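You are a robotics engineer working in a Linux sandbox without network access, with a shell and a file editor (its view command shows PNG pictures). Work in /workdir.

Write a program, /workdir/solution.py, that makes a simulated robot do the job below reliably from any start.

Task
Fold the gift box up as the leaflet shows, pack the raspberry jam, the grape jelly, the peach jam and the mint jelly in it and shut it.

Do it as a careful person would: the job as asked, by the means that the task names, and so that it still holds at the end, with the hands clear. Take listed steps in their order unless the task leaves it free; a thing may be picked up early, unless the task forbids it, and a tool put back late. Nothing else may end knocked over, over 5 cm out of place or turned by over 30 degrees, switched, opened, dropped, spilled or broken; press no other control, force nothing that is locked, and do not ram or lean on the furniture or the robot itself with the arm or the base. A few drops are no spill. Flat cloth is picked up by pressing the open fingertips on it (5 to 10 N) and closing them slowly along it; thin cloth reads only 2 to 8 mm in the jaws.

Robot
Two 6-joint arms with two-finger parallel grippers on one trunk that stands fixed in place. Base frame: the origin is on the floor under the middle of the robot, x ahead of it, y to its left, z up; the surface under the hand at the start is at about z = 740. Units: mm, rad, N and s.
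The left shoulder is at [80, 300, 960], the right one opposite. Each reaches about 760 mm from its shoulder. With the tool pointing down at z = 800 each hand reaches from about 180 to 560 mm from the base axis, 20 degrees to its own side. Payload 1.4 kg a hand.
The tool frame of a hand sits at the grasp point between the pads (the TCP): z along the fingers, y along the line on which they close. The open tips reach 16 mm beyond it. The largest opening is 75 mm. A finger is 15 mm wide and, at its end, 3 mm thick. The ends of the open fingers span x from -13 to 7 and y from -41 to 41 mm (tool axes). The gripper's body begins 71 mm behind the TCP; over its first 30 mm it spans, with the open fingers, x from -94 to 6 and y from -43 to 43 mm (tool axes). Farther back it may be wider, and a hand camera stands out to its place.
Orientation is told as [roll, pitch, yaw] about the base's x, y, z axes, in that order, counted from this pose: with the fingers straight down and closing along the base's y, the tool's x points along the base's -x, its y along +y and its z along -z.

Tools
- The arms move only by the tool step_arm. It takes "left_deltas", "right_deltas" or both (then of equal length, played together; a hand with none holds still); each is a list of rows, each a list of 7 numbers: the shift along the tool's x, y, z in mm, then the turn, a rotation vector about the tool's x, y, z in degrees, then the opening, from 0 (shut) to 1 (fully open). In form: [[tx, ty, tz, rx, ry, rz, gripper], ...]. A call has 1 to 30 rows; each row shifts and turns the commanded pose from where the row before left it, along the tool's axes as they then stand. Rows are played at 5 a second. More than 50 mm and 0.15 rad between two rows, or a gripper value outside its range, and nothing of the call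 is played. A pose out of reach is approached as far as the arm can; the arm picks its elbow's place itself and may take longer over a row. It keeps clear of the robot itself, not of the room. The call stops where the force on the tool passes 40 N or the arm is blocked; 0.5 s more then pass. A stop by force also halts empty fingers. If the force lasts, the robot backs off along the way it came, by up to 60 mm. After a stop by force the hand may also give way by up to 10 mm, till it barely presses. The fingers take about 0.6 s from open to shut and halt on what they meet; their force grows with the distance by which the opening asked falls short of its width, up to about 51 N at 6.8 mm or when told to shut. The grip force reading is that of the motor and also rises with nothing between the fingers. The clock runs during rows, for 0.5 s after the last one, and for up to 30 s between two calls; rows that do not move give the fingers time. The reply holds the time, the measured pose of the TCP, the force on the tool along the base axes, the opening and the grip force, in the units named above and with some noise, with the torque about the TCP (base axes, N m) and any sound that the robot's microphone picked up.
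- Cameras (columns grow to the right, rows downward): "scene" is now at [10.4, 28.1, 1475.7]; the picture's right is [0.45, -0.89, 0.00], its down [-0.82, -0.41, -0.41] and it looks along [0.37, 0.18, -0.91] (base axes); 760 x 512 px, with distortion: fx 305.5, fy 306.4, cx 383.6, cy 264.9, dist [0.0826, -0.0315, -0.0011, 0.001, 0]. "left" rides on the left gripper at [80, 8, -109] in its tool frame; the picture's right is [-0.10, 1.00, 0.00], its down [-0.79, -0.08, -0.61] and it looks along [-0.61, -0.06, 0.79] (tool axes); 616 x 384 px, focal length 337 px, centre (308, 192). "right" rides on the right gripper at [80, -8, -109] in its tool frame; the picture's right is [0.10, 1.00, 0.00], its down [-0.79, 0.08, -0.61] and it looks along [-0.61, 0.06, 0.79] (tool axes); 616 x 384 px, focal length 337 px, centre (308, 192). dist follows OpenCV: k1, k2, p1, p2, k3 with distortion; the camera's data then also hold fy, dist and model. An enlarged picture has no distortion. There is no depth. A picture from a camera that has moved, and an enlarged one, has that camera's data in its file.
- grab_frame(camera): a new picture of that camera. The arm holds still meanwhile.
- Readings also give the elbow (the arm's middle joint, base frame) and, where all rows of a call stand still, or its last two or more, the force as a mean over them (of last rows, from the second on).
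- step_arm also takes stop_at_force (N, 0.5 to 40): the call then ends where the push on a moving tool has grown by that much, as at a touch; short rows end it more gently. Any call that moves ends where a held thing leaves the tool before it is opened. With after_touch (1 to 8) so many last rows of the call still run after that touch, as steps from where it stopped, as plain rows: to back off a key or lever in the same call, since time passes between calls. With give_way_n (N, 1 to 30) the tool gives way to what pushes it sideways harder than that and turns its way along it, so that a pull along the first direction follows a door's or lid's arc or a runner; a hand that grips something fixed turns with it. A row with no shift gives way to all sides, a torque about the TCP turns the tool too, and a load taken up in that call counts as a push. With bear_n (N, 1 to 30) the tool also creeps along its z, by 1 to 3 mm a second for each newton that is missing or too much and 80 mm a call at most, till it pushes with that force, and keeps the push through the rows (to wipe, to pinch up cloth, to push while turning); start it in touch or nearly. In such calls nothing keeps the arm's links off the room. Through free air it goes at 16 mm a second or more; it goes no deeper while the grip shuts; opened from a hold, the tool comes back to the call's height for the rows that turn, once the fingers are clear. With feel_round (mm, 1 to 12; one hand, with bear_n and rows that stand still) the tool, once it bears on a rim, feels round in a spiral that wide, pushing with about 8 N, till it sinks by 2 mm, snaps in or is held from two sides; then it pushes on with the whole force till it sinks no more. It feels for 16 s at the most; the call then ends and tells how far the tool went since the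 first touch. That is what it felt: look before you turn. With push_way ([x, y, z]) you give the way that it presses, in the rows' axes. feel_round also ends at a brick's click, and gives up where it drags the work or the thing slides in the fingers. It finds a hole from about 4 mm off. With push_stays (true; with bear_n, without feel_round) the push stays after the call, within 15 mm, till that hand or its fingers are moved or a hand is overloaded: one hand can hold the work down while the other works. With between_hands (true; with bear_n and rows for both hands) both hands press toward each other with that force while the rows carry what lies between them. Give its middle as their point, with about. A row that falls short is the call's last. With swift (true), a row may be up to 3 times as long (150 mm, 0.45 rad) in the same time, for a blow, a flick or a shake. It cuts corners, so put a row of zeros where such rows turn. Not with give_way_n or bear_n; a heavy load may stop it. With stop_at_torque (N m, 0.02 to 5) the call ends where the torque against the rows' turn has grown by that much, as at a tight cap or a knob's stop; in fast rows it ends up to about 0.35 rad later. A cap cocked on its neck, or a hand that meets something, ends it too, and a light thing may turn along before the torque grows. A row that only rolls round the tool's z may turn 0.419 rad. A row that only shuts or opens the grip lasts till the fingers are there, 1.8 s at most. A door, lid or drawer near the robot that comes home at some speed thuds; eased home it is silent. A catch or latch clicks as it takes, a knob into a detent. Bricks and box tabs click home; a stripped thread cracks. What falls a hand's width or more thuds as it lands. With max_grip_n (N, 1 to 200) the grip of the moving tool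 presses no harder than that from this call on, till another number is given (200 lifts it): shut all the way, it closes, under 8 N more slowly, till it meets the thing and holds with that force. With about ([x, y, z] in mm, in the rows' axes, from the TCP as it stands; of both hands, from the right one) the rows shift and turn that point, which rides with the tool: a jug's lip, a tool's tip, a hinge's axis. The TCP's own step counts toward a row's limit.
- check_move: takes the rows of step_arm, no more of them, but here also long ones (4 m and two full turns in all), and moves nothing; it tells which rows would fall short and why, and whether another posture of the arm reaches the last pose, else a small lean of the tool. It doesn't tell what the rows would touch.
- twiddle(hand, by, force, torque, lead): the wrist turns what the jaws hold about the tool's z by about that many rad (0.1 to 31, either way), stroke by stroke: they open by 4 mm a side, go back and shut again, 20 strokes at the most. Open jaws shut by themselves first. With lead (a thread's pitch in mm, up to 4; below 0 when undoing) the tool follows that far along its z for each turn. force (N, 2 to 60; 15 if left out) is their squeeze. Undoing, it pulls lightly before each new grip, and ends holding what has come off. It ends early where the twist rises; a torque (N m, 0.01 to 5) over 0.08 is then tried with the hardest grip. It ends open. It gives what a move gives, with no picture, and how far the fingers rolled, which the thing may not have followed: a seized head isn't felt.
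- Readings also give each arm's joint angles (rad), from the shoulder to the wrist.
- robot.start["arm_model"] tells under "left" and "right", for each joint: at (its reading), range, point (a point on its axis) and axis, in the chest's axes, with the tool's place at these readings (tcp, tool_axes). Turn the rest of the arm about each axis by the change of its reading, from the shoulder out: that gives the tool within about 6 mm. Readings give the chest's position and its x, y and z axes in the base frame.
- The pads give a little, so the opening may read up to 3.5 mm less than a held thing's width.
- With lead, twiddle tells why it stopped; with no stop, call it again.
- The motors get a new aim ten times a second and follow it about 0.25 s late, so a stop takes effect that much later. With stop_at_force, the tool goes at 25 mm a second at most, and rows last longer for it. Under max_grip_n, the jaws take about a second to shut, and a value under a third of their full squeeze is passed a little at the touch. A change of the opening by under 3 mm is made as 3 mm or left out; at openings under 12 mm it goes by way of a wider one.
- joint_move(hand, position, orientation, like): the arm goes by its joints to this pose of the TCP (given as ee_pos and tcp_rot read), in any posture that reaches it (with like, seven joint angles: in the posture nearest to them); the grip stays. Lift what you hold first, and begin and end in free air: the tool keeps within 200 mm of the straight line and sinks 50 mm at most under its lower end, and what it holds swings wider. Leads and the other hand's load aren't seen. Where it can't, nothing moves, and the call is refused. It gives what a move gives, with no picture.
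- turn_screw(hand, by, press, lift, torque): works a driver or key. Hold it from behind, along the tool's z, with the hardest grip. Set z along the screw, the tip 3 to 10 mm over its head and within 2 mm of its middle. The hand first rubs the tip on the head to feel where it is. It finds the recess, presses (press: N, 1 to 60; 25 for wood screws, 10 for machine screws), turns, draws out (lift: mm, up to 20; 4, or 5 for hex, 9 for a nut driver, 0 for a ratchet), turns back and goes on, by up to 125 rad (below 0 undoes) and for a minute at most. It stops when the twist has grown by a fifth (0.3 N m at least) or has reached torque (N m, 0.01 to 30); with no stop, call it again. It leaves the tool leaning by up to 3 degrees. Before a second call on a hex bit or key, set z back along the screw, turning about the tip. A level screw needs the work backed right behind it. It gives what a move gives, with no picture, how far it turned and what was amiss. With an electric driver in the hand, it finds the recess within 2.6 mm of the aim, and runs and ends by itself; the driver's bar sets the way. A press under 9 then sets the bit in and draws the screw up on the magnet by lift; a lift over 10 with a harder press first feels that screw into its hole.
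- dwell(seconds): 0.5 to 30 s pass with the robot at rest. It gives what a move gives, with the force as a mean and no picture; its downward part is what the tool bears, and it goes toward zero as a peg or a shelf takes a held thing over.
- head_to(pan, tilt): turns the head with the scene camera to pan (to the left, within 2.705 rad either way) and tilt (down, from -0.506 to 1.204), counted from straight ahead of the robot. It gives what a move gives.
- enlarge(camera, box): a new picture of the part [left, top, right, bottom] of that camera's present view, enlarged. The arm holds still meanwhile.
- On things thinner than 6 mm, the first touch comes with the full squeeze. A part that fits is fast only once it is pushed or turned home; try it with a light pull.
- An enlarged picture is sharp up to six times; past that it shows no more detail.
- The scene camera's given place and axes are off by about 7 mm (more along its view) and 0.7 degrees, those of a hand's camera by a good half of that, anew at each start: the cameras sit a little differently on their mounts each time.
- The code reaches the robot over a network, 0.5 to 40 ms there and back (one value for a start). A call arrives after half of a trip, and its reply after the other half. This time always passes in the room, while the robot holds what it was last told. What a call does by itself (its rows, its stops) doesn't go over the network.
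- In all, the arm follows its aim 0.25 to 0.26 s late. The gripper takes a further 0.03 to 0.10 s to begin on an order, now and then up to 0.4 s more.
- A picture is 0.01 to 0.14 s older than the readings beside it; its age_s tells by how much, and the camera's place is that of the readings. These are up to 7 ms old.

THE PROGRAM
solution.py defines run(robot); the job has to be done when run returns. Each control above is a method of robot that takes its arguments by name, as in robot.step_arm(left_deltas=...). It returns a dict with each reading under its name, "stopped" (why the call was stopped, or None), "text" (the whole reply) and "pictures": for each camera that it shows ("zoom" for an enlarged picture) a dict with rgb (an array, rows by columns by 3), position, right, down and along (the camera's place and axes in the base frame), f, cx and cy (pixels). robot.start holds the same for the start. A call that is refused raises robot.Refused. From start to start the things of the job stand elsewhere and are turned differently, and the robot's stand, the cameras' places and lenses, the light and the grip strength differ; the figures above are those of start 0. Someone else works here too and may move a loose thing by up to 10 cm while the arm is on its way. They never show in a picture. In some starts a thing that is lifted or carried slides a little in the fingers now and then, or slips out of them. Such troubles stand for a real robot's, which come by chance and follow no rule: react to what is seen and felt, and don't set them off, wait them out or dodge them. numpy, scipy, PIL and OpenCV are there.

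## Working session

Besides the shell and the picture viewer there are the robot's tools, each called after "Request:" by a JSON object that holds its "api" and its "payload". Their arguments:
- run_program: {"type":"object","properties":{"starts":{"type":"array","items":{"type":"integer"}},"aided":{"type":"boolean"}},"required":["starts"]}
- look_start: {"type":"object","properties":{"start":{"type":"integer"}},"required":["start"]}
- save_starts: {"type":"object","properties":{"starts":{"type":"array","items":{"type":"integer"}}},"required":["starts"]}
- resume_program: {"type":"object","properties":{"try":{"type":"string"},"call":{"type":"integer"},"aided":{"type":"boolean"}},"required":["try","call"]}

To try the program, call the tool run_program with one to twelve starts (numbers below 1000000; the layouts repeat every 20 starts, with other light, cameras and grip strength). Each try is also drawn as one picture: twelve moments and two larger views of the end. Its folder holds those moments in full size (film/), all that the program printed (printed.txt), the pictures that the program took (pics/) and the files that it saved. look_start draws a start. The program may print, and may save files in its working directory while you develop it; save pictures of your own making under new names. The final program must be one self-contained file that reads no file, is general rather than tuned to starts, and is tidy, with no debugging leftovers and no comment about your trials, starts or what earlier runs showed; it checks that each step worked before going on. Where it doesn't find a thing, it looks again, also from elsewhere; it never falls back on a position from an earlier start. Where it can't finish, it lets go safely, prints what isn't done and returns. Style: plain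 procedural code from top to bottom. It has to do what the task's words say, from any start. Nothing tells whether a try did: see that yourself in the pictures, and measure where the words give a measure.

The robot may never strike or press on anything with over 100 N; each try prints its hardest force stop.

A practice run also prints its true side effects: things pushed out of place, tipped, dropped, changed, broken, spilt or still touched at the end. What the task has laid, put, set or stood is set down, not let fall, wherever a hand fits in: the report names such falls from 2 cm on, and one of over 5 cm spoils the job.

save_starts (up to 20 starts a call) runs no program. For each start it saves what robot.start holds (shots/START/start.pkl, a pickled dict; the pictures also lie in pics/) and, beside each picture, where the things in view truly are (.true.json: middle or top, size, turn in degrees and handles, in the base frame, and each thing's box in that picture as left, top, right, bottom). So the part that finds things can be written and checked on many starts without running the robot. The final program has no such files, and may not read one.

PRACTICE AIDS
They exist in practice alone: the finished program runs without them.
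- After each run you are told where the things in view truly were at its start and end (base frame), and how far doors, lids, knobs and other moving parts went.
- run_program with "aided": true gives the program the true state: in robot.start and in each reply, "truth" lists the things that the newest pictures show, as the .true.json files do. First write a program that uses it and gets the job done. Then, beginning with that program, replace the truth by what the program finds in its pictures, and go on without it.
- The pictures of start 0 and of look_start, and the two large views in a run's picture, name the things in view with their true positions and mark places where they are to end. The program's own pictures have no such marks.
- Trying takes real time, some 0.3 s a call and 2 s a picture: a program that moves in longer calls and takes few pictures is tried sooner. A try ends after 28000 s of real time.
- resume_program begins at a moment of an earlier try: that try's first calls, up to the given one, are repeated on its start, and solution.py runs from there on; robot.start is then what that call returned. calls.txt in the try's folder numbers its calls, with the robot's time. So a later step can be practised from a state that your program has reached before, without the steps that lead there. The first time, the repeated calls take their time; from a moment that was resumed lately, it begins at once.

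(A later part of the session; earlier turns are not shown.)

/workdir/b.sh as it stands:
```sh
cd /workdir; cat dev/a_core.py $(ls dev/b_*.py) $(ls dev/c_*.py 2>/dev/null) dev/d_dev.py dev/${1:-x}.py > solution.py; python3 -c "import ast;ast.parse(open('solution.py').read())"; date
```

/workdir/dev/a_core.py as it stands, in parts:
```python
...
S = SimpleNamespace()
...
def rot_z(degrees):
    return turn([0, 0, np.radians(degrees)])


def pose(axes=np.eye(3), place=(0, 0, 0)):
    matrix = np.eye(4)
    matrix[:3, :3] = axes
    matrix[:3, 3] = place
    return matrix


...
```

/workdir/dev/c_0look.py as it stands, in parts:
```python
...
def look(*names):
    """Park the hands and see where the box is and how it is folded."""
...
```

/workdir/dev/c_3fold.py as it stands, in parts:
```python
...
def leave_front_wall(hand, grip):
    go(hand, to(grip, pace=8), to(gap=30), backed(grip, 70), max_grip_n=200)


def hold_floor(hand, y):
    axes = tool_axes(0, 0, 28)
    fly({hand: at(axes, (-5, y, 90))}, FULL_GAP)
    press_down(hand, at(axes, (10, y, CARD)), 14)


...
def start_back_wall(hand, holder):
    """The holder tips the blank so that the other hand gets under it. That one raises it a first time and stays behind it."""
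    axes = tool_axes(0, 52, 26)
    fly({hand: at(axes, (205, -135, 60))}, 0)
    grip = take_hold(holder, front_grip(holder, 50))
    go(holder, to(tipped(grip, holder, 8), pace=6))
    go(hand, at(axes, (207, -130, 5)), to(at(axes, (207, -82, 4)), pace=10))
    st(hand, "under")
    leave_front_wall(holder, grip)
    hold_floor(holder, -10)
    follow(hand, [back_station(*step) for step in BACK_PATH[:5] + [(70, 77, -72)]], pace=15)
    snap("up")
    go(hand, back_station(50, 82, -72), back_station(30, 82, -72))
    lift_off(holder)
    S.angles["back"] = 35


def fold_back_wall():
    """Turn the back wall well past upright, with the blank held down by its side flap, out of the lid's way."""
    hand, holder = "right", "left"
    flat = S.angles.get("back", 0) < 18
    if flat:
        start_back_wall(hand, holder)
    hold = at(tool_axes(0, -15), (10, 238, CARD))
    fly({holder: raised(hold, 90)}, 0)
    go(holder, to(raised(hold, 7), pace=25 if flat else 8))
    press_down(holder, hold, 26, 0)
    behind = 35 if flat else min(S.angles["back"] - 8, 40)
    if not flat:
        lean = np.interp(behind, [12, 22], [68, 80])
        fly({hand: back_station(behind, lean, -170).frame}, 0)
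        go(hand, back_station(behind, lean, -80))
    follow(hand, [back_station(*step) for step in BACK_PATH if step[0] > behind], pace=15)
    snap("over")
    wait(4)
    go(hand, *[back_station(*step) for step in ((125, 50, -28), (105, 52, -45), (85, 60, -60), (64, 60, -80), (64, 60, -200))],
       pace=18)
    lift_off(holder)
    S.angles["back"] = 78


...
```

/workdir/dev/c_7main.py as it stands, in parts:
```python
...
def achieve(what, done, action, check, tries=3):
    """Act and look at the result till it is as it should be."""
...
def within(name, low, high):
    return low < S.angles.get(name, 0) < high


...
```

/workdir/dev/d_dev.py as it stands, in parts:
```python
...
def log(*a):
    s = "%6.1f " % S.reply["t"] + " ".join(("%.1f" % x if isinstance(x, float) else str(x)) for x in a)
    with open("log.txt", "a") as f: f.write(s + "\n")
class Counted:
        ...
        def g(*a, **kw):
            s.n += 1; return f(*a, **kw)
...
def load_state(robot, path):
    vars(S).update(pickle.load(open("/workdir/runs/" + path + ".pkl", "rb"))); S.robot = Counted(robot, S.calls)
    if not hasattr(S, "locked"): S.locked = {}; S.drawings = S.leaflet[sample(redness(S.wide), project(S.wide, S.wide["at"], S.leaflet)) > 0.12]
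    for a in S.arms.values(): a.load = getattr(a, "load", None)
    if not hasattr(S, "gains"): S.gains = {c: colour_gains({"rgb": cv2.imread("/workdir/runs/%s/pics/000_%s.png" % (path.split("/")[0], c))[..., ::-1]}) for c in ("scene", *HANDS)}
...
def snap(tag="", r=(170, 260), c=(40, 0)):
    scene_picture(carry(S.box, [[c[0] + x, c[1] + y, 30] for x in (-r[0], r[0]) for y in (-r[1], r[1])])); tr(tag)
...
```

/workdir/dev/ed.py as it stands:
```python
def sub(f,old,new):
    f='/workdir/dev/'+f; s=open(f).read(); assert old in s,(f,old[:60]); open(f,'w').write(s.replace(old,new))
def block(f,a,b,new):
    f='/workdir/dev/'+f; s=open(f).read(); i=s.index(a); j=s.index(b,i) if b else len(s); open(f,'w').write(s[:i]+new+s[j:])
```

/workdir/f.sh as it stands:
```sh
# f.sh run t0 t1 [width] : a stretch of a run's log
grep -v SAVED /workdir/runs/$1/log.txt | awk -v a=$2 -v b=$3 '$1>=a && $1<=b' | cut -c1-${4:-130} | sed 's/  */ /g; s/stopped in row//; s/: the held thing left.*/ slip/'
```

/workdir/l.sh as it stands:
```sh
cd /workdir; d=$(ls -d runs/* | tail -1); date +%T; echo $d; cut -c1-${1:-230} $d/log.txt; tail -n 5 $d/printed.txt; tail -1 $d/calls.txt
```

```bash
cd /workdir && cat dev/b_wthings.py; sed -n '/^def survey/,/^def /p;/^def park/,/^def /p;/^def find_blank/,/^def /p' dev/b_vision.py
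```

```text
# ---------------------------------------------------------------- the jars and the leaflet in pictures

JAR_HEIGHT = 42.0
JAR_WIDTH = 43.0
# The colour of the ring on each jar's lid, as a share of its label's white.
FLAVOURS = {"raspberry jam": (0.57, 0.17, 0.15), "grape jelly": (0.28, 0.15, 0.17),
            "peach jam": (0.89, 0.58, 0.25), "mint jelly": (0.34, 0.52, 0.23)}


def circle(radius, count=24):
    angles = np.linspace(0, 2 * np.pi, count, endpoint=False)
    return np.reshape(radius, (-1, 1)) * np.c_[np.cos(angles), np.sin(angles), np.zeros(count)]


def colours_at(picture, points):
    pixels = project(picture, picture["at"], points)
    return np.stack([sample(picture["rgb"][..., k].astype(np.float32), pixels) for k in range(3)], -1)


def read_lid(picture, place):
    """The middle of a lid near this place and its ring's colour, or None: a white label in a ring in a gold rim."""
    white = np.percentile(colours_at(picture, place + circle(11)), 75, axis=0) + 1
    radii = np.arange(19.5, 10, -0.25)
    pale = colours_at(picture, place + np.array([circle(radius) for radius in radii]))[..., 2] > 0.6 * white[2]
    edge = radii[(pale[:-4] & pale[2:-2] & pale[4:]).argmax(0)]
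    edge = np.where(np.abs(edge - np.median(edge)) < 2.5, edge, np.median(edge))
    ring, *rims = (colours_at(picture, place + circle(edge + beyond)) / white for beyond in (1.8, 3.3, 4.5))
    golden = np.mean(np.any([(rim[:, 0] > rim[:, 2] + 0.1) & (rim[:, 1] > rim[:, 2] + 0.03) for rim in rims], axis=0))
    if VERBOSE: log("lid", place[:2], "gold %.2f edge %.1f" % (golden, np.median(edge)), (100 * np.median(ring, axis=0)).round(), white)  # dev
    if golden < 0.65 or np.mean(ring[:, 2] < 0.55) < 0.8 or not 12.5 < np.median(edge) < 17.5:
        return None
    return tuple((place + 2 * circle(edge).mean(0))[:2]), np.median(ring, axis=0)


def spot_discs(picture, middle, size, height=TABLE + JAR_HEIGHT):
    """The places of pale discs as large as a lid's label, within a square of the table."""
    xs, ys = (np.arange(centre - size, centre + size, 1.0) for centre in middle)
    view = from_above(picture, picture["rgb"].min(2).astype(np.float32), xs, ys, height)
    view = cv2.morphologyEx(view, cv2.MORPH_CLOSE, cv2.getStructuringElement(cv2.MORPH_ELLIPSE, (5, 5)))
    radius = np.hypot(*np.mgrid[-21:22, -21:22])
    model = np.where(radius < 21, np.clip(15.3 - radius, 0, 1) - 0.5, 0).astype(np.float32)
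    score = cv2.GaussianBlur(cv2.matchTemplate(view, model, cv2.TM_CCOEFF_NORMED), (0, 0), 0.7)
    peaks = np.argwhere((score > 0.55) & (score == cv2.dilate(score, np.ones((25, 25), np.uint8))) & (view[21:-21, 21:-21] > 20))
    return [np.array([xs[row + 21], ys[column + 21], height]) for row, column in peaks]


def spot_lids(picture, *square):
    """The jars that stand within a square of the table, as {flavour: (x, y)}."""
    lids = [lid for lid in (read_lid(picture, place) for place in spot_discs(picture, *square)) if lid]
    costs = np.array([[np.linalg.norm(ring - colour) for colour in FLAVOURS.values()] for _, ring in lids]).reshape(-1, 4)
    return {list(FLAVOURS)[flavour]: lids[lid][0] for lid, flavour in zip(*linear_sum_assignment(costs))}


def find_jars():
    """Look for the jars that aren't packed yet; if one is missing, also with the head turned and the hands elsewhere."""
    S.jars = {}
    for pan in (0.0, 0.45, -0.45):
        if pan:
            fly({hand: raised(park_pose(hand), 120) for hand in HANDS}, FULL_GAP)
            turn_head(pan)
        for side in (1, -1):
            picture = scene_picture([[x, side * y, TABLE + 40] for x in (170, 740) for y in (-40, 640)])
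            S.jars = {**spot_lids(picture, (450, side * 330), 400), **S.jars}
        S.jars = {name: place for name, place in S.jars.items() if name not in S.packed}
        if len(S.jars) + len(S.packed) == len(FLAVOURS):
            break
    if pan:
        turn_head(0.0)
    log("jars", {name[0]: v3(place) for name, place in S.jars.items()})


def spot_leaflet(picture):
    """Points on the leaflet, which leans back on its stand behind the blank; none if it isn't seen."""
    xs, ys = np.arange(S.box[0, 3] + 200, S.box[0, 3] + 480, 3.0), np.arange(-520, 700, 3.0)
    rgb = from_above(picture, picture["rgb"], xs, ys, TABLE + 3).astype(np.float32)
    pale = rgb.min(2) > np.maximum(0.75 * rgb.max(2), 0.62 * np.percentile(rgb.min(2), 97))
    _, labels, stats, _ = cv2.connectedComponentsWithStats(cv2.morphologyEx(np.uint8(pale), cv2.MORPH_CLOSE, np.ones((3, 3))))
    green = from_above(picture, redness(picture), xs, ys, TABLE) < -0.08
    sheet = (stats[labels, cv2.CC_STAT_AREA] > 600) & (labels > 0)
    rows = sheet.argmax(0)
    columns = np.nonzero((rows > 4) & green[rows - 4, np.arange(len(ys))])[0]
    foot, best = np.c_[xs[rows[columns]], ys[columns]], np.zeros((0, 2))
    for slope in np.arange(-0.35, 0.36, 0.02):
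        offsets = foot[:, 0] - slope * foot[:, 1]
        agree = (np.abs(offsets[:, None] - offsets) < 4) & (np.abs(foot[:, 1:] - foot[:, 1]) < 430)
        if len(foot) and agree.sum(1).max() > len(best):
            best = foot[agree[agree.sum(1).argmax()]]
    if len(best) < 40:
        return np.zeros((0, 3))
    slope, offset = np.polyfit(best[:, 1], best[:, 0], 1)
    low, high = np.percentile(best[:, 1], [1, 99])
    return np.array([[offset + slope * y + 0.5 * up, y - slope * 0.5 * up, TABLE + 0.86 * up]
                     for y in np.arange(min(low, high - 430), max(high, low + 430) + 1, 15) for up in range(0, 305, 15)])
def park_pose(hand):
    return pose(rot_z(-20 * SIDE[hand]) @ DOWN, [230, 450 * SIDE[hand], 960])


def park(*hands):
def find_blank():
    """Find the flat blank with the head's camera. Returns the picture and that camera's pose in the blank's frame."""
    for pan in (0.0, 0.4, -0.4):
        S.box, match = spot_blank(turn_head(pan))
        picture = blank_picture()
        camera, _, count = fit_camera(picture, inverse(S.box) @ picture["at"])
        if count > 300:
            seen = picture["at"] @ inverse(camera)
            S.box = flat_pose(seen[0, 3], seen[1, 3], yaw_of(seen))
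            log("blank", S.box[:2, 3], yaw_of(S.box), match, count)
            return picture, camera
    raise Trouble("the flat box isn't to be seen")


def survey():
def survey():
    """Find the blank and trim the pose of the head's camera by it, since it lies on the table."""
    S.gains = {camera: colour_gains(S.robot.start["pictures"][camera]) for camera in ("scene", *HANDS)}
    park(*HANDS)
    S.scene_error = np.eye(4)
    picture, camera = find_blank()
    S.scene_error = inverse(picture["at"]) @ S.box @ camera
    picture = turn_head(0.0)
    S.leaflet = spot_leaflet(picture)
    S.drawings = S.leaflet[sample(redness(picture), project(picture, picture["at"], S.leaflet)) > 0.12]
    log("leaflet", S.leaflet[S.leaflet[:, 2] < 741][[0, -1], :2].tolist() if len(S.leaflet) else None)
    find_jars()


def calibrate(views):
```

```bash
cd /workdir && sh f.sh 059_start50 250 425 150 | cut -c1-140 | head -64; echo; sh f.sh 059_start44 262 345 140 | head -40
```

```text
 256.8 LOOK 347,8,0 true 344,4,0 front=72
 256.8 ===== raise the back wall 0
 266.2 grip l -47,50,16 e 1,0,-1 F -1,-1,0 g2 front=72 
 269.5 under r 209,-83,4 e -2,1,0 F -1,-1,1 g0 LO=3 LT=2 
 277.9 touch l 10,-11,5 e 0,1,-2 F -1,0,14 g75 back=5 lid=2 
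 278.6 press l 11,-12,6 e -1,2,-3 F 0,-2,14 g75 
 279.7 f r 203,-83,28 e 1,1,4 F -2,0,-1 g0 back=10 lid=6 
 280.7 f r 195,-80,59 e 1,0,2 F 1,-1,-2 g0 back=19 lid=9 
 281.9 f r 180,-76,91 e -2,2,2 F 2,-3,-5 g0 back=33 
 282.8 f r 163,-72,116 e -2,0,0 F 2,-3,-5 g0 back=45 
 283.9 f r 130,-71,143 e -3,1,0 F 3,-3,-3 g0 back=60 
 285.0 f r 103,-73,155 e -1,1,0 F 1,-3,-3 g0 back=71 
 285.0 up TRUTH ([345.0, 21.0, 741.0], -84.0, 0) 
 293.6 touch l 10,241,2 e 0,-3,1 F 1,1,16 g0 LO=-0 LT=-0 lid=1 
 294.3 press l 8,239,1 e 2,-1,2 F 0,-1,26 g0 
 295.5 f r 163,-72,112 e -3,0,3 F 3,0,-2 g0 LO=2 
 296.6 f r 126,-71,145 e 1,1,-3 F 0,0,-2 g0 LO=-0 
 297.8 f r 89,-68,160 e 2,0,-1 F 1,0,-1 g0 back=26 
 299.1 f r 43,-57,165 e 2,1,2 F -1,0,0 g0 
 300.3 f r 2,-43,158 e 1,1,0 F -2,0,2 g0 
 301.4 f r -29,-27,131 e -1,-1,0 F -1,0,0 g0 
 302.6 f r -50,-21,106 e 2,1,0 F -1,-1,-1 g0 
 303.5 f r -62,-20,88 e -1,0,-1 F 0,0,0 g0 
 304.2 f r -63,-20,86 e 1,0,1 F 1,1,-1 g0 
 304.2 over TRUTH ([345.0, 21.0, 742.0], -84.0, 0) 
 319.3 LOOK 360,26,6 true 350,22,6 front=84 back=16 floor=16
 319.3 ===== raise the back wall 1
 329.3 grip l -43,51,15 e -1,-1,0 F 0,0,0 g0 back=24 front=57 lid=-0 
 332.6 under r 208,-80,6 e -1,-2,-2 F 1,0,2 g0 
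 340.7 touch l 6,-12,3 e 4,2,0 F -1,-2,12 g74 back=14 front=96 
 341.4 press l 6,-12,3 e 4,2,0 F -2,-3,16 g74 
 342.6 f r 202,-83,30 e 1,1,3 F 1,0,0 g0 
 343.6 f r 196,-79,60 e 0,-1,0 F 3,1,-2 g0 
 344.8 f r 178,-75,92 e 1,1,1 F 0,0,0 g0 
 345.7 f r 163,-72,116 e -3,0,0 F 2,1,-1 g0 
 346.9 f r 127,-69,143 e 0,-1,-1 F 1,0,-1 g0 
 347.8 f r 101,-72,155 e 0,0,0 F 2,0,-1 g0 
 347.8 up TRUTH ([416.0, 6.0, 752.0], -87.0, 15) 
 356.6 touch l 12,242,0 e -2,-4,3 F 1,-1,12 g0 back=25 front=73 
 357.6 press l 10,242,-1 e 0,-4,4 F 0,-1,24 g0 
 358.7 f r 161,-72,113 e 0,0,3 F 2,0,-2 g0 
 359.9 f r 127,-69,143 e 0,-1,0 F 2,0,-1 g0 
 361.1 f r 89,-68,158 e 2,0,1 F 0,0,-2 g0 
 362.5 f r 46,-56,167 e -1,0,0 F 1,0,-2 g0 
 363.6 f r 4,-40,158 e -1,-2,0 F -2,0,0 g0 
 364.8 f r -28,-30,132 e -1,2,0 F 1,0,1 g0 
 365.9 f r -50,-21,105 e 2,1,1 F -3,0,2 g0 
 366.9 f r -63,-20,88 e 1,0,0 F 1,0,1 g0 back=23 front=74 
 367.6 f r -63,-21,87 e 0,1,0 F -1,0,0 g0 
 367.6 over TRUTH ([418.0, 6.0, 758.0], -87.0, 22) 
 381.9 LOOK 418,9,2 true 418,6,3 front=72 back=22 floor=22
 381.9 LOOK 418,10,2 true 418,6,3 front=72 back=22 floor=22
 381.9 ===== raise the back wall 2
 391.5 touch l 6,240,1 e 4,-2,2 F 0,0,16 g0 back=3 front=72 lid=-3 
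 392.3 press l 6,240,0 e 4,-2,3 F 1,0,28 g0 
 398.4 f r 197,-80,60 e -1,0,0 F 2,0,-2 g0 
 399.6 f r 180,-75,92 e -1,1,1 F 3,-1,-1 g0 
 400.5 f r 159,-71,115 e 1,-1,0 F 2,0,-2 g0 
 401.7 f r 127,-70,143 e 0,0,0 F 4,0,-1 g0 
 402.8 f r 91,-69,158 e -1,1,1 F 2,0,-1 g0 
 404.1 f r 45,-56,167 e 0,0,-1 F 1,0,0 g0 
 405.3 f r 2,-41,159 e 1,-1,-1 F -2,-1,-1 g0 
 406.4 f r -28,-28,132 e -1,0,0 F 0,0,1 g0 
 407.6 f r -48,-20,104 e 0,0,2 F 1,0,0 g0 

 263.1 under r 209,-85,6 e -2,3,-2 F -1,-1,0 g0 LO=3 LT=2 
 271.3 touch l 13,-13,5 e -3,3,-2 F 0,-2,16 g75 back=6 lid=3 
 272.0 press l 12,-12,5 e -2,2,-2 F -1,-2,15 g75 
 273.2 f r 203,-83,26 e 1,1,6 F -3,-2,-1 g0 back=11 lid=6 
 274.1 f r 194,-81,59 e 1,1,1 F 1,-1,-3 g0 back=21 lid=9 
 275.3 f r 180,-75,91 e -1,1,3 F 2,-3,-4 g0 back=34 
 276.3 f r 162,-73,115 e -1,1,0 F 3,-4,-3 g0 back=46 
 277.4 f r 130,-71,143 e -3,1,-1 F 3,-4,-3 g0 back=62 
 278.4 f r 105,-71,156 e -3,-1,-1 F 4,-3,-2 g0 back=72 
 278.4 up TRUTH ([354.0, 19.0, 741.0], -85.0, 0) 
 287.0 touch l 13,239,2 e -3,-1,1 F 2,0,15 g0 LO=-0 LT=-0 lid=2 
 287.8 press l 10,239,1 e 0,-1,2 F 1,0,28 g0 
 289.0 f r 162,-74,113 e -1,2,3 F 2,0,-2 g0 
 290.4 f r 128,-71,144 e -1,1,-1 F 2,1,-2 g0 LO=2 lid=4 
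 291.6 f r 94,-69,162 e -4,1,-3 F 3,-1,1 g0 lid=6 
 292.9 f r 42,-55,167 e 3,-1,-1 F 2,-3,0 g0 LT=2 
 294.1 f r 4,-41,158 e -1,-1,0 F 2,0,1 g0 back=105 LO=0 LT=-0 
 295.2 f r -29,-27,135 e -1,-1,-3 F 2,0,1 g0 
 296.4 f r -49,-20,107 e 1,0,-1 F 1,0,1 g0 back=131 
 297.4 f r -62,-18,89 e -1,-2,-2 F 1,0,3 g0 back=137 LBE=-2 lid=11 
 298.1 f r -63,-18,87 e 0,-2,0 F 2,1,2 g0 LBE=-4 
 298.1 over TRUTH ([353.0, 19.0, 742.0], -85.0, 0) 
 312.5 LOOK 362,22,5 true 352,19,5 front=75 back=80
 312.5 ===== slide the box into reach 0
 319.6 grip l -43,30,17 e -2,0,-2 F 0,0,1 g2 back=78 LBE=-1 lid=1 
 325.8 LOOK 408,12,0 true 399,10,0 front=74 back=75
 325.8 ===== turn the right ears in 0
 331.5 touch l 13,-1,5 e -3,1,-2 F -1,-2,14 g74 back=74 
 332.3 press l 12,-1,5 e -2,1,-2 F -1,-1,14 g74 
 335.8 ear TRUTH ([400.0, 12.0, 741.0], -90.0, 0) RFE=2
 336.8 f r -57,-147,20 e 2,-1,1 F -1,-1,-1 g0 RFE=16 
 337.8 f r -42,-148,25 e 2,0,0 F -3,-2,0 g0 front=78 RFE=31 
 338.7 f r -29,-139,28 e 1,0,0 F -2,-1,0 g0 RFE=55 
 339.7 f r -19,-124,30 e -2,1,0 F -2,-2,2 g0 RFE=83 
 340.4 f r -18,-113,31 e -3,1,0 F 0,-1,2 g0 front=75 RFE=108 
 341.2 f r -23,-105,30 e -1,0,-1 F 1,-1,0 g0 front=68 RFE=128 
 341.9 f r -26,-97,30 e -2,-2,-2 F 3,0,0 g0 front=67 RFE=144 
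 342.7 f r -28,-98,29 e 0,-1,-1 F 0,-1,1 g0 
```

```bash
cd /workdir && python3 - <<'E'
import glob,re
for d in sorted(glob.glob('runs/05[6-9]_*')):
    L=open(d+'/log.txt').read().split('\n')
    for i,l in enumerate(L):
        if 'raise the back wall 0' in l:
            prev=[x for x in L[:i] if 'LOOK' in x][-1]
            t=[int(v) for v in re.search(r'true (\S+)',prev).group(1).split(',')]
            s=[int(v) for v in re.search(r'LOOK (\S+)',prev).group(1).split(',')]
            out=[]
            for x in L[i:i+30]:
                m=re.search(r'(up|over) TRUTH \(\[(\S+), (\S+), \S+\], (\S+), (\S+)\)',x)
                if m: out.append("%s dx %3d dy %3d dyaw %2d"%(m.group(1),float(m.group(2))-t[0],float(m.group(3))-t[1],(float(m.group(4))+180)%180-90-t[2]))
            nx=[x for x in L[i:] if 'LOOK' in x][0]
            print(d[5:],s,t,out[:2],re.search(r'back=\d+',nx).group())
E
```

```text
057_start20 [342, -4, 1] [338, 1, 1] ['up dx   3 dy  16 dyaw  5', 'over dx   2 dy  17 dyaw  5'] back=26
057_start21 [331, 3, 0] [342, 2, 1] ['up dx   2 dy  13 dyaw  4', 'over dx   1 dy  13 dyaw  4'] back=19
057_start22 [356, 0, -1] [346, -10, -2] ['up dx   2 dy  14 dyaw  5', 'over dx   1 dy  14 dyaw  5'] back=79
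057_start24 [348, 2, -3] [356, 3, -3] ['up dx   4 dy  14 dyaw  5', 'over dx   3 dy  15 dyaw  5'] back=26
057_start25 [342, 9, 0] [337, 5, 0] ['up dx   1 dy  14 dyaw  6', 'over dx   0 dy  15 dyaw  6'] back=23
057_start30 [343, -1, 0] [346, -2, 0] ['up dx   1 dy  15 dyaw  5', 'over dx   0 dy  16 dyaw  5'] back=26
057_start31 [327, -8, -2] [323, -7, -2] ['up dx   1 dy  13 dyaw  5', 'over dx   0 dy  14 dyaw  5'] back=26
057_start34 [321, -12, -1] [319, -3, -1] ['up dx   3 dy  12 dyaw  5', 'over dx   2 dy  12 dyaw  5'] back=25
057_start38 [335, 7, 2] [338, 7, 1] ['up dx   0 dy  14 dyaw  5', 'over dx  -1 dy  15 dyaw  5'] back=26
058_start20 [341, -7, 1] [336, -2, 1] ['up dx   0 dy  17 dyaw  6', 'over dx  -1 dy  17 dyaw  6'] back=79
058_start28 [330, -1, -1] [338, -11, -1] ['up dx   1 dy  16 dyaw  6', 'over dx   0 dy  16 dyaw  6'] back=79
058_start31 [327, -10, -3] [324, -10, -3] ['up dx   0 dy  13 dyaw  3', 'over dx  -1 dy  13 dyaw  3'] back=79
058_start34 [322, -11, -2] [320, -2, -1] ['up dx   3 dy  10 dyaw  5'] back=79
059_start41 [342, 5, 3] [341, 5, 3] ['up dx   0 dy  15 dyaw  6', 'over dx  -2 dy  16 dyaw  6'] back=79
059_start43 [343, 16, -3] [350, 3, -3] ['up dx  -2 dy  15 dyaw  5', 'over dx  -2 dy  16 dyaw  5'] back=27
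059_start44 [358, 9, 0] [349, 6, 0] ['up dx   5 dy  13 dyaw  5', 'over dx   4 dy  13 dyaw  5'] back=80
059_start45 [331, 2, -2] [335, 2, -2] ['up dx   3 dy  16 dyaw  5', 'over dx   2 dy  16 dyaw  5'] back=79
059_start46 [325, -12, 4] [327, -6, 4] ['up dx  -1 dy  11 dyaw  5', 'over dx  -2 dy  11 dyaw  5'] back=79
059_start47 [330, 0, 1] [334, 6, 2] ['up dx  -1 dy  18 dyaw  6', 'over dx  -2 dy  19 dyaw  6'] back=27
059_start49 [352, 0, 1] [341, 8, 0] ['up dx   1 dy  15 dyaw  6', 'over dx   0 dy  16 dyaw  6'] back=80
059_start50 [347, 8, 0] [344, 4, 0] ['up dx   1 dy  17 dyaw  6', 'over dx   1 dy  17 dyaw  6'] back=16
059_start52 [334, 15, 0] [347, 9, 0] ['up dx  -1 dy  15 dyaw  5', 'over dx  -2 dy  15 dyaw  5'] back=79
059_start53 [352, 0, 0] [340, -8, 0] ['up dx   4 dy  16 dyaw  6', 'over dx   3 dy  16 dyaw  5'] back=80
059_start55 [337, 17, 0] [334, 5, 1] ['up dx   1 dy  15 dyaw  6', 'over dx   0 dy  15 dyaw  5'] back=79
059_start56 [337, -11, 0] [344, -4, 0] ['up dx   1 dy  15 dyaw  5', 'over dx   0 dy  16 dyaw  5'] back=80
```

```bash
cd /workdir && python3 - <<'E'
exec(open('dev/ed.py').read())
sub('c_3fold.py','''    """The holder tips the blank so that the other hand gets under it. That one raises it a first time and stays behind it."""
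''','''    """The holder tips the blank so that the other hand gets under it. That one raises it a first time and stays behind it.

    The slanting fingers wedge the blank aside, so its place is moved along.
    """
''')
sub('c_3fold.py','''    leave_front_wall(holder, grip)
    hold_floor(holder, -10)
''','''    leave_front_wall(holder, grip)
    S.box = S.box @ pose(rot_z(1.5), (0, 7, 0))
    hold_floor(holder, -10)
''')
sub('c_3fold.py','''    snap("up")
''','''    snap("up")
    S.box = S.box @ pose(rot_z(2.5), (0, 5, 0))
''')
sub('c_3fold.py','''flat = S.angles.get("back", 0) < 18''','''flat = S.angles.get("back", 0) < 10''')
sub('c_3fold.py','''behind = 35 if flat else min(S.angles["back"] - 8, 40)''','''behind = 35 if flat else np.clip(S.angles["back"] - 10, 8, 40)''')
E
cat > dev/x.py <<'E'
def run(robot):
    load_state(robot, "059_start50/raise_the_front_wall2")
    achieve("raise the back wall", lambda: within("back", 62, 105), fold_back_wall, lambda: look("back"))
E
sh b.sh; sh f.sh 059_start53 225 256 130; sh f.sh 059_start55 222 243 130;  sh f.sh 059_start43 187 210 130
```

```text
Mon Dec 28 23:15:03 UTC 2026
 228.0 deep l -41,111,3 e 9,-1,0 F -3,-1,25 g28 front=66 
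 229.1 over l -43,112,3 e 11,-2,0 F -3,0,16 g25 front=77 
 229.1 over r -43,-113,3 e 11,3,0 F 0,1,10 g25 
 230.2 over l -42,112,3 e 10,-2,1 F -4,-1,11 g16 front=93 
 230.2 over r -45,-115,3 e 13,5,0 F -3,0,10 g16 
 231.6 over l -40,113,4 e 9,-3,-1 F -7,-6,16 g14 front=105 
 231.6 over r -39,-116,3 e 8,6,0 F -4,0,14 g14 
 234.0 STOP  3 (right hand) slip
 234.7 over l -32,115,4 e 1,-5,-1 F -6,0,18 g9 front=117 
 234.7 over r -32,-113,3 e 1,3,0 F -5,-3,21 g10 
 235.9 over l -32,117,10 e 2,-7,-7 F -7,-11,34 g6 front=121 LFE=2 
 235.9 over r -33,-115,8 e 2,5,-5 F -1,7,32 g7 
 241.2 STOP  2 (right hand): the force on the tool passed its limit at 40 N (the readings are from after the
 241.2 TROUBLE  2 (right hand): the force on the tool passed its limit at 40 N (the readings are from after the stop
 243.3 MISS left 4.0 [ 0.3 1.1 1.2 1.5 0.9 -1.3]
 243.3 MISS left 19.1 [ 0.3 1.1 1.2 1.5 0.9 -1.3]
 243.3 MISS left 35.5 [ 0.3 1.1 1.1 1.5 0.9 -1.3]
 243.3 MISS left 54.2 [ 0.3 1.1 1. 1.5 0.9 -1.4]
 252.6 LOOK 379,-24,-3 true 366,-31,-3 front=72
 252.6 LOOK 379,-25,-3 true 366,-31,-3 front=72
 252.6 ===== slide the blank straight 0
 223.8 grip l -39,110,1 e 2,0,2 F -3,1,27 g66 
 223.8 grip r -38,-110,1 e 2,0,2 F -4,0,22 g69 
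 225.4 tilt 8 l -40,109,3 e 3,1,0 F -2,-1,25 g65 front=22 
 226.4 tilt 16 l -40,109,3 e 3,1,0 F 0,0,23 g64 front=31 
 227.7 tilt 28 l -44,110,4 e 6,0,0 F -1,1,22 g61 front=43 
 229.0 tilt 38 l -44,111,5 e 6,-1,-1 F -2,1,21 g61 front=52 
 232.4 STOP  2 (left hand): the force on the tool passed its limit at 40 N (the readings are from after the 
 232.4 TROUBLE  2 (left hand): the force on the tool passed its limit at 40 N (the readings are from after the stop)
 234.3 MISS right 3.5 [ 0.4 0.9 1.3 1.5 1. -1.2]
 234.3 MISS right 3.4 [ 0.4 0.9 1.3 1.5 1. -1.2]
 187.1 LOOK 339,16,-3 true 346,4,-3 front=2
 187.1 ===== raise the front wall 1
 190.8 astride TRUTH ([346.0, 4.0, 742.0], -93.0, 0) 
 195.0 grip l -37,112,1 e 2,-2,2 F -4,1,24 g70 
 195.0 grip r -37,-113,2 e 0,3,1 F 0,0,16 g68 
 196.7 tilt 8 l -36,110,2 e 0,0,1 F -2,-2,22 g69 front=13 
 197.6 tilt 16 l -37,111,2 e 0,-1,1 F -1,-1,18 g68 front=22 
 198.4 STOP  2 (left hand): the force on the tool passed its limit at 40 N (the readings are from after the 
 198.4 TROUBLE  2 (left hand): the force on the tool passed its limit at 40 N (the readings are from after the stop)
 209.2 LOOK 341,16,-3 true 348,3,-3 front=3
 209.2 ===== raise the front wall 2
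```

Request:
{"api": "resume_program", "payload": {"try": "059_start50", "call": 194, "aided": true}}

```text
start 50: the program ran to its end; ended at 319 s after 38 calls; force stops 0; side effects: none; picture: runs/061_start50/film.png
truly, at the start (base frame, mm): gift box middle [286.0, 0.0, 741.0], turned -86.0 degrees; raspberry jam middle [462.0, 243.0, 761.0], turned -42.0 degrees; gift box inside top [290.0, 0.0, 743.0], turned -86.0 degrees; grape jelly middle [546.0, 226.0, 761.0], turned 122.0 degrees; peach jam middle [538.0, -306.0, 761.0], turned -60.0 degrees; mint jelly middle [379.0, -373.0, 761.0], turned -130.0 degrees; gift box right outer wall middle [297.0, -156.0, 741.0], turned to -0.0 degrees (shut 90.0, open 0.0); gift box right wall top middle [299.0, -192.0, 741.0], turned to -0.0 degrees (shut 90.0, open 0.0); gift box right back ear middle [367.0, -133.0, 741.0], turned to 0.0 degrees (shut 90.0, open 0.0); gift box right inner wall middle [301.0, -226.0, 741.0], turned to -0.0 degrees (shut 90.0, open 0.0); gift box right front ear middle [223.0, -143.0, 741.0], turned to -0.0 degrees (shut 90.0, open 0.0); gift box right lid wing middle [440.0, -125.0, 741.0], turned to 0.0 degrees (shut 90.0, open 0.0); gift box back wall middle [360.0, 5.0, 741.0], turned to -0.0 degrees (shut 90.0, open 0.0); gift box front wall middle [212.0, -5.0, 741.0], turned to -0.0 degrees (shut 90.0, open 0.0); gift box lid middle [432.0, 10.0, 741.0], turned to -0.0 degrees (shut 90.0, open 0.0); gift box left inner wall middle [270.0, 226.0, 741.0], turned to -0.0 degrees (shut 90.0, open 0.0)
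truly, at the end (base frame, mm): gift box middle [341.0, 23.0, 741.0], turned -82.0 degrees; raspberry jam middle [486.0, 446.0, 761.0], turned -42.0 degrees; gift box inside top [345.0, 23.0, 743.0], turned -82.0 degrees; grape jelly middle [537.0, 315.0, 761.0], turned 123.0 degrees; peach jam middle [536.0, -317.0, 761.0], turned -60.0 degrees; mint jelly middle [440.0, -447.0, 761.0], turned -130.0 degrees; gift box left inner wall middle [309.0, 247.0, 741.0], turned to 0.3 degrees (shut 90.0, open 0.0); gift box left wall top middle [314.0, 213.0, 742.0], turned to -0.4 degrees (shut 90.0, open 0.0); gift box left lid wing middle [383.0, 165.0, 843.0], turned to 1.2 degrees (shut 90.0, open 0.0); gift box left front ear middle [271.0, 152.0, 771.0], turned to 0.6 degrees (shut 90.0, open 0.0); gift box left outer wall middle [319.0, 177.0, 742.0], turned to 0.0 degrees (shut 90.0, open 0.0); gift box right inner wall middle [374.0, -202.0, 742.0], turned to 0.6 degrees (shut 90.0, open 0.0); gift box left back ear middle [369.0, 166.0, 771.0], turned to -1.1 degrees (shut 90.0, open 0.0); gift box right wall top middle [369.0, -167.0, 742.0], turned to 0.7 degrees (shut 90.0, open 0.0); gift box right front ear middle [311.0, -121.0, 771.0], turned to 0.7 degrees (shut 90.0, open 0.0); gift box right outer wall middle [364.0, -132.0, 742.0], turned to 0.1 degrees (shut 90.0, open 0.0)
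truly, parts that move: gift box right outer wall turns from 90 (shut) to 0 (open) degrees: -0 at the start, -0 to 0.4 on the way, 0.1 at the end; gift box right wall top turns from 90 (shut) to 0 (open) degrees: -0 at the start, -0 to 0.7 on the way, 0.7 at the end; gift box right back ear turns from 90 (shut) to 0 (open) degrees: 0 at the start, -1.1 to 0.1 on the way, -1.1 at the end; gift box right inner wall turns from 90 (shut) to 0 (open) degrees: -0 at the start, -0 to 0.6 on the way, 0.6 at the end; gift box right front ear turns from 90 (shut) to 0 (open) degrees: -0 at the start, -0 to 0.7 on the way, 0.7 at the end; gift box right lid wing turns from 90 (shut) to 0 (open) degrees: 0 at the start, 0 to 0 on the way, 0 at the end; gift box back wall turns from 90 (shut) to 0 (open) degrees: -0 at the start, -0 to 137.5 on the way, 137.5 at the end; gift box front wall turns from 90 (shut) to 0 (open) degrees: -0 at the start, -0 to 72.3 on the way, 71.8 at the end
```

```bash
cd /workdir && sh l.sh 130 | sed 's/  */ /g'
```

```text
23:17:20
runs/061_start50
 256.8 ===== raise the back wall 0
 265.2 grip l -46,51,16 e 1,-1,-1 F 0,1,1 g2 front=72 BOX 343,4,0 
 268.5 under r 209,-82,3 e -2,0,1 F -1,-1,1 g0 LO=3 LT=2 BOX 343,13,0 
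 276.6 touch l 11,-12,5 e -1,2,-2 F -1,-1,14 g75 back=4 lid=2 BOX 341,15,3 
 277.4 press l 10,-12,5 e 0,2,-2 F -1,-1,15 g75 
 278.5 f r 204,-86,28 e -1,4,5 F -2,-2,-1 g0 back=10 lid=6 BOX 343,16,4 
 279.5 f r 197,-80,60 e -1,0,0 F 2,-2,-3 g0 back=20 lid=9 BOX 344,18,5 
 280.6 f r 181,-76,91 e -2,2,2 F 4,-5,-2 g0 back=33 BOX 344,20,6 
 281.5 f r 162,-71,116 e -1,-1,0 F 4,-4,-3 g0 back=45 BOX 343,22,8 
 282.7 f r 129,-70,143 e -2,0,0 F 3,-4,-4 g0 back=61 
 283.6 f r 103,-71,156 e -2,-1,0 F 3,-3,-2 g0 back=72 
 283.6 up TRUTH ([343.0, 22.0, 741.0], -82.0, 0) 
 292.7 touch l 10,239,2 e 0,-1,1 F 1,0,16 g0 LO=-0 LT=-0 lid=2 
 293.4 press l 9,239,2 e 1,-1,1 F 2,1,26 g0 
 294.6 f r 162,-73,113 e -1,1,3 F 0,0,0 g0 
 295.7 f r 128,-71,144 e -1,1,-2 F 3,0,-2 g0 LO=2 lid=5 
 297.0 f r 94,-70,161 e -3,2,-1 F 2,-3,1 g0 lid=6 
 298.3 f r 45,-56,165 e 0,0,1 F 3,-1,0 g0 LT=2 BOX 342,24,8 
 299.5 f r 3,-43,157 e 0,1,1 F 1,-1,-1 g0 
 300.6 f r -31,-27,135 e 1,-1,-3 F -1,0,1 g0 LO=0 LT=-0 
 301.9 f r -51,-19,108 e 3,-1,-2 F -2,-1,2 g0 back=129 
 302.8 f r -65,-19,91 e 2,-1,-4 F 1,-1,4 g0 back=137 LBE=-2 lid=9 
 303.6 f r -67,-20,89 e 5,0,-2 F -2,-1,4 g0 
 303.6 over TRUTH ([341.0, 23.0, 742.0], -82.0, 0) 
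 318.6 LOOK 345,26,8 true 341,23,8 front=71 back=79
 318.6 SAVED raise_the_back_wall0 call 232
232 318.7 s enlarge
```

```bash
cd /workdir && python3 - <<'E'
import glob,re
for d in sorted(glob.glob('runs/05[8-9]_*')):
    L=open(d+'/log.txt').read().split('\n')
    ov=[l for l in L if re.search(r' over [lr] ',l)]
    out=[]
    for l in ov[-6:]:
        m=re.search(r'over (\w) (\S+) e (\S+) F (\S+) g(\d+) ?(front=\d+)?',l)
        out.append("z%s F%s g%s %s"%(m.group(2).split(',')[2],m.group(4),m.group(5),(m.group(6) or '')[5:]))
    i=L.index(ov[-1]); nx=[x for x in L[i:] if 'LOOK' in x][0]
    print(d[5:].replace('start',''),len(ov)//2,' | '.join(out[2:]),re.search(r'front=\d+',nx).group(), 'STOP' if any('40 N' in x for x in L[i:i+4]) else '')
E
```

```text
058_20 5 z5 F0,0,16 g8 =127 | z4 F-3,0,12 g7  | z5 F-4,0,13 g6 =135 | z5 F-7,0,11 g5  front=78 
058_28 5 z5 F-5,0,13 g9 =123 | z4 F-1,0,17 g8  | z6 F-7,0,13 g5 =133 | z4 F-6,-1,17 g5  front=77 
058_31 5 z5 F-5,-2,11 g7 =123 | z4 F-4,0,12 g9  | z5 F-3,1,12 g5 =133 | z4 F-2,0,10 g6  front=77 
058_34 5 z5 F-3,0,14 g8 =123 | z5 F-5,1,10 g8  | z5 F-3,-1,14 g5 =134 | z5 F-5,1,15 g5  front=78 
059_41 5 z5 F-2,1,16 g9 =122 | z5 F-6,0,11 g8  | z4 F-3,2,16 g6 =133 | z6 F-5,-1,12 g5  front=76 
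059_43 5 z4 F-6,0,10 g8 =123 | z4 F-1,1,13 g7  | z3 F-1,0,15 g5 =131 | z6 F-5,1,16 g5  front=76 
059_44 5 z3 F-2,0,12 g9 =121 | z5 F-4,0,14 g9  | z3 F-2,0,14 g5 =131 | z5 F-2,3,17 g5  front=75 
059_45 5 z3 F-4,0,12 g9 =120 | z4 F-6,2,14 g8  | z3 F3,1,17 g4 =131 | z4 F-2,0,15 g5  front=77 
059_46 5 z5 F-1,0,16 g8 =124 | z3 F-2,-1,15 g8  | z5 F-5,-2,14 g5 =132 | z3 F-4,0,14 g4  front=76 
059_47 5 z4 F-5,-1,9 g8 =123 | z4 F-3,-1,15 g9  | z3 F-7,-2,11 g6  | z5 F-4,2,13 g6  front=76 
059_49 5 z6 F-6,0,10 g9 =122 | z5 F-3,0,15 g9  | z6 F-7,-1,13 g6 =132 | z5 F-3,1,14 g5  front=76 
059_50 5 z2 F0,-3,19 g10 =118 | z2 F-3,4,17 g10  | z9 F-5,-13,32 g7  | z9 F0,4,32 g8  front=72 
059_52 5 z5 F-3,1,17 g8 =120 | z4 F-3,1,20 g9  | z4 F-1,-1,16 g5 =131 | z3 F3,0,17 g5  front=77 
059_53 5 z4 F-6,0,18 g9 =117 | z3 F-5,-3,21 g10  | z10 F-7,-11,34 g6 =121 | z8 F-1,7,32 g7  front=72 STOP
059_55 5 z5 F-4,1,12 g8 =125 | z5 F-5,0,15 g9  | z6 F-6,0,14 g4 =135 | z6 F-6,0,13 g5  front=78 
059_56 5 z5 F-4,0,12 g8 =122 | z4 F-6,0,10 g9  | z5 F-3,0,13 g5  | z2 F-1,2,14 g5  front=77 STOP
```

```bash
cd /workdir && python3 - <<'E'
import glob,re
for d in sorted(glob.glob('runs/05[8-9]_*')):
    L=open(d+'/log.txt').read().split('\n')
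    s=''
    for l in L:
        if 'raise the front wall' in l and '=====' in l: s+='\n   '
        m=re.search(r'(grip) ([lr]) \S+ e \S+ F \S+,(\S+) g(\d+)',l)
        if m and 'raise the back' not in s: s+='%s%s/g%s '%(m.group(2),m.group(3),m.group(4))
        m=re.search(r'tilt (\d+) l \S+ e \S+ F \S+,(\S+) g(\d+) ?(?:front=(\d+))?',l)
        if m: s+='[%s F%s g%s %s] '%(m.group(1),m.group(2),m.group(3),m.group(4) or '')
        if '40 N' in l and 'STOP' in l: s+='STOP '
        m=re.search(r'LOOK.*front=(\d+)',l)
        if m: s+='->'+m.group(1)
        if ' deep ' in l or 'back wall' in l: break
    if d[-2:] in ('41','43','44','45','46','47','50','55'): print(d[5:],s)
E
```

```text
059_start41 
   l24/g71 r18/g65 [8 F25 g70 11] [16 F24 g68 0] [28 F26 g64 ] [38 F25 g63 ] ->0
   l22/g66 r20/g66 [8 F20 g65 11] [16 F18 g65 18] [28 F13 g60 1] [38 F13 g60 ] ->2
   l19/g66 r27/g70 [8 F18 g64 13] [16 F21 g64 21] [28 F16 g61 32] [38 F20 g61 42] ->18
   l27/g64 r21/g62 [8 F27 g62 30] [16 F24 g62 38] [28 F24 g58 51] [38 F22 g58 62] 
059_start43 
   l12/g61 r10/g68 [8 F12 g60 11] [16 F10 g60 19] [28 F8 g54 1] [38 F9 g54 ] ->2
   l24/g70 r16/g68 [8 F22 g69 13] [16 F18 g68 22] STOP ->3
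   l14/g68 r16/g64 [8 F16 g66 14] [16 F11 g66 22] [28 F14 g62 35] [38 F14 g62 44] ->20
   l19/g62 r16/g61 [8 F15 g60 32] [16 F16 g60 40] [28 F15 g57 53] [38 F16 g57 63] 
059_start44 
   l20/g70 r26/g70 [8 F22 g69 11] [16 F17 g68 20] [28 F12 g63 3] [38 F12 g63 ] ->3
   l22/g69 r26/g68 [8 F18 g68 14] [16 F18 g67 23] [28 F19 g64 33] [38 F14 g63 42] ->18
   l20/g67 r26/g66 [8 F16 g65 31] [16 F16 g64 41] [28 F15 g61 53] [38 F16 g60 64] 
059_start45 
   l16/g69 r22/g69 [8 F16 g67 11] [16 F15 g65 1] [28 F17 g62 ] [38 F17 g62 ] ->0
   l20/g71 r23/g70 [8 F17 g69 11] [16 F16 g69 20] [28 F16 g64 7] [38 F17 g64 ] ->5
   l21/g71 r22/g69 [8 F17 g69 18] [16 F19 g69 26] [28 F18 g65 39] [38 F15 g64 48] ->22
   l18/g63 r28/g65 [8 F13 g60 34] [16 F14 g60 43] [28 F14 g57 56] [38 F15 g56 67] 
059_start46 
   l24/g69 r18/g63 [8 F22 g67 11] [16 F23 g67 19] [28 F19 g62 2] [38 F17 g62 ] ->3
   l23/g67 r17/g66 [8 F22 g65 14] [16 F20 g65 22] [28 F18 g61 34] [38 F19 g61 44] ->20
   l26/g64 r18/g64 [8 F23 g62 33] [16 F22 g62 41] [28 F23 g58 50] [38 F18 g58 59] 
059_start47 
   l27/g67 r21/g67 [8 F26 g66 11] [16 F26 g66 19] [28 F16 g60 5] [38 F13 g60 ] ->5
   l13/g64 r17/g64 [8 F8 g62 17] [16 F6 g62 25] [28 F14 g59 37] [38 F14 g59 47] ->21
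   l14/g61 r21/g56 [8 F20 g58 44] [16 F17 g58 52] [28 F18 g54 66] [38 F19 g54 76] 
059_start50 
   l13/g70 r17/g69 [8 F13 g68 11] [16 F13 g68 19] STOP ->2
   l26/g64 r23/g69 [8 F23 g61 13] [16 F24 g61 21] [28 F25 g61 33] [38 F22 g61 43] ->18
   l25/g64 r16/g65 [8 F23 g63 30] [16 F23 g62 38] [28 F22 g59 50] [38 F21 g58 60] 
059_start55 
   l25/g68 r21/g69 [8 F23 g66 11] [16 F21 g64 0] [28 F21 g60 ] [38 F20 g60 ] ->2
   l24/g67 r21/g69 [8 F22 g66 11] [16 F21 g66 19] [28 F19 g60 1] [38 F18 g60 ] ->3
   l28/g68 r24/g69 [8 F26 g67 13] [16 F25 g66 20] [28 F23 g62 30] [38 F16 g60 11] ->10
   l27/g66 r22/g69 [8 F25 g65 22] [16 F23 g64 31] [28 F22 g61 43] [38 F21 g61 52] STOP ->25
   l24/g62 r27/g62 [8 F19 g59 37] [16 F20 g59 46] [28 F22 g56 57] [38 F18 g55 67] 
```

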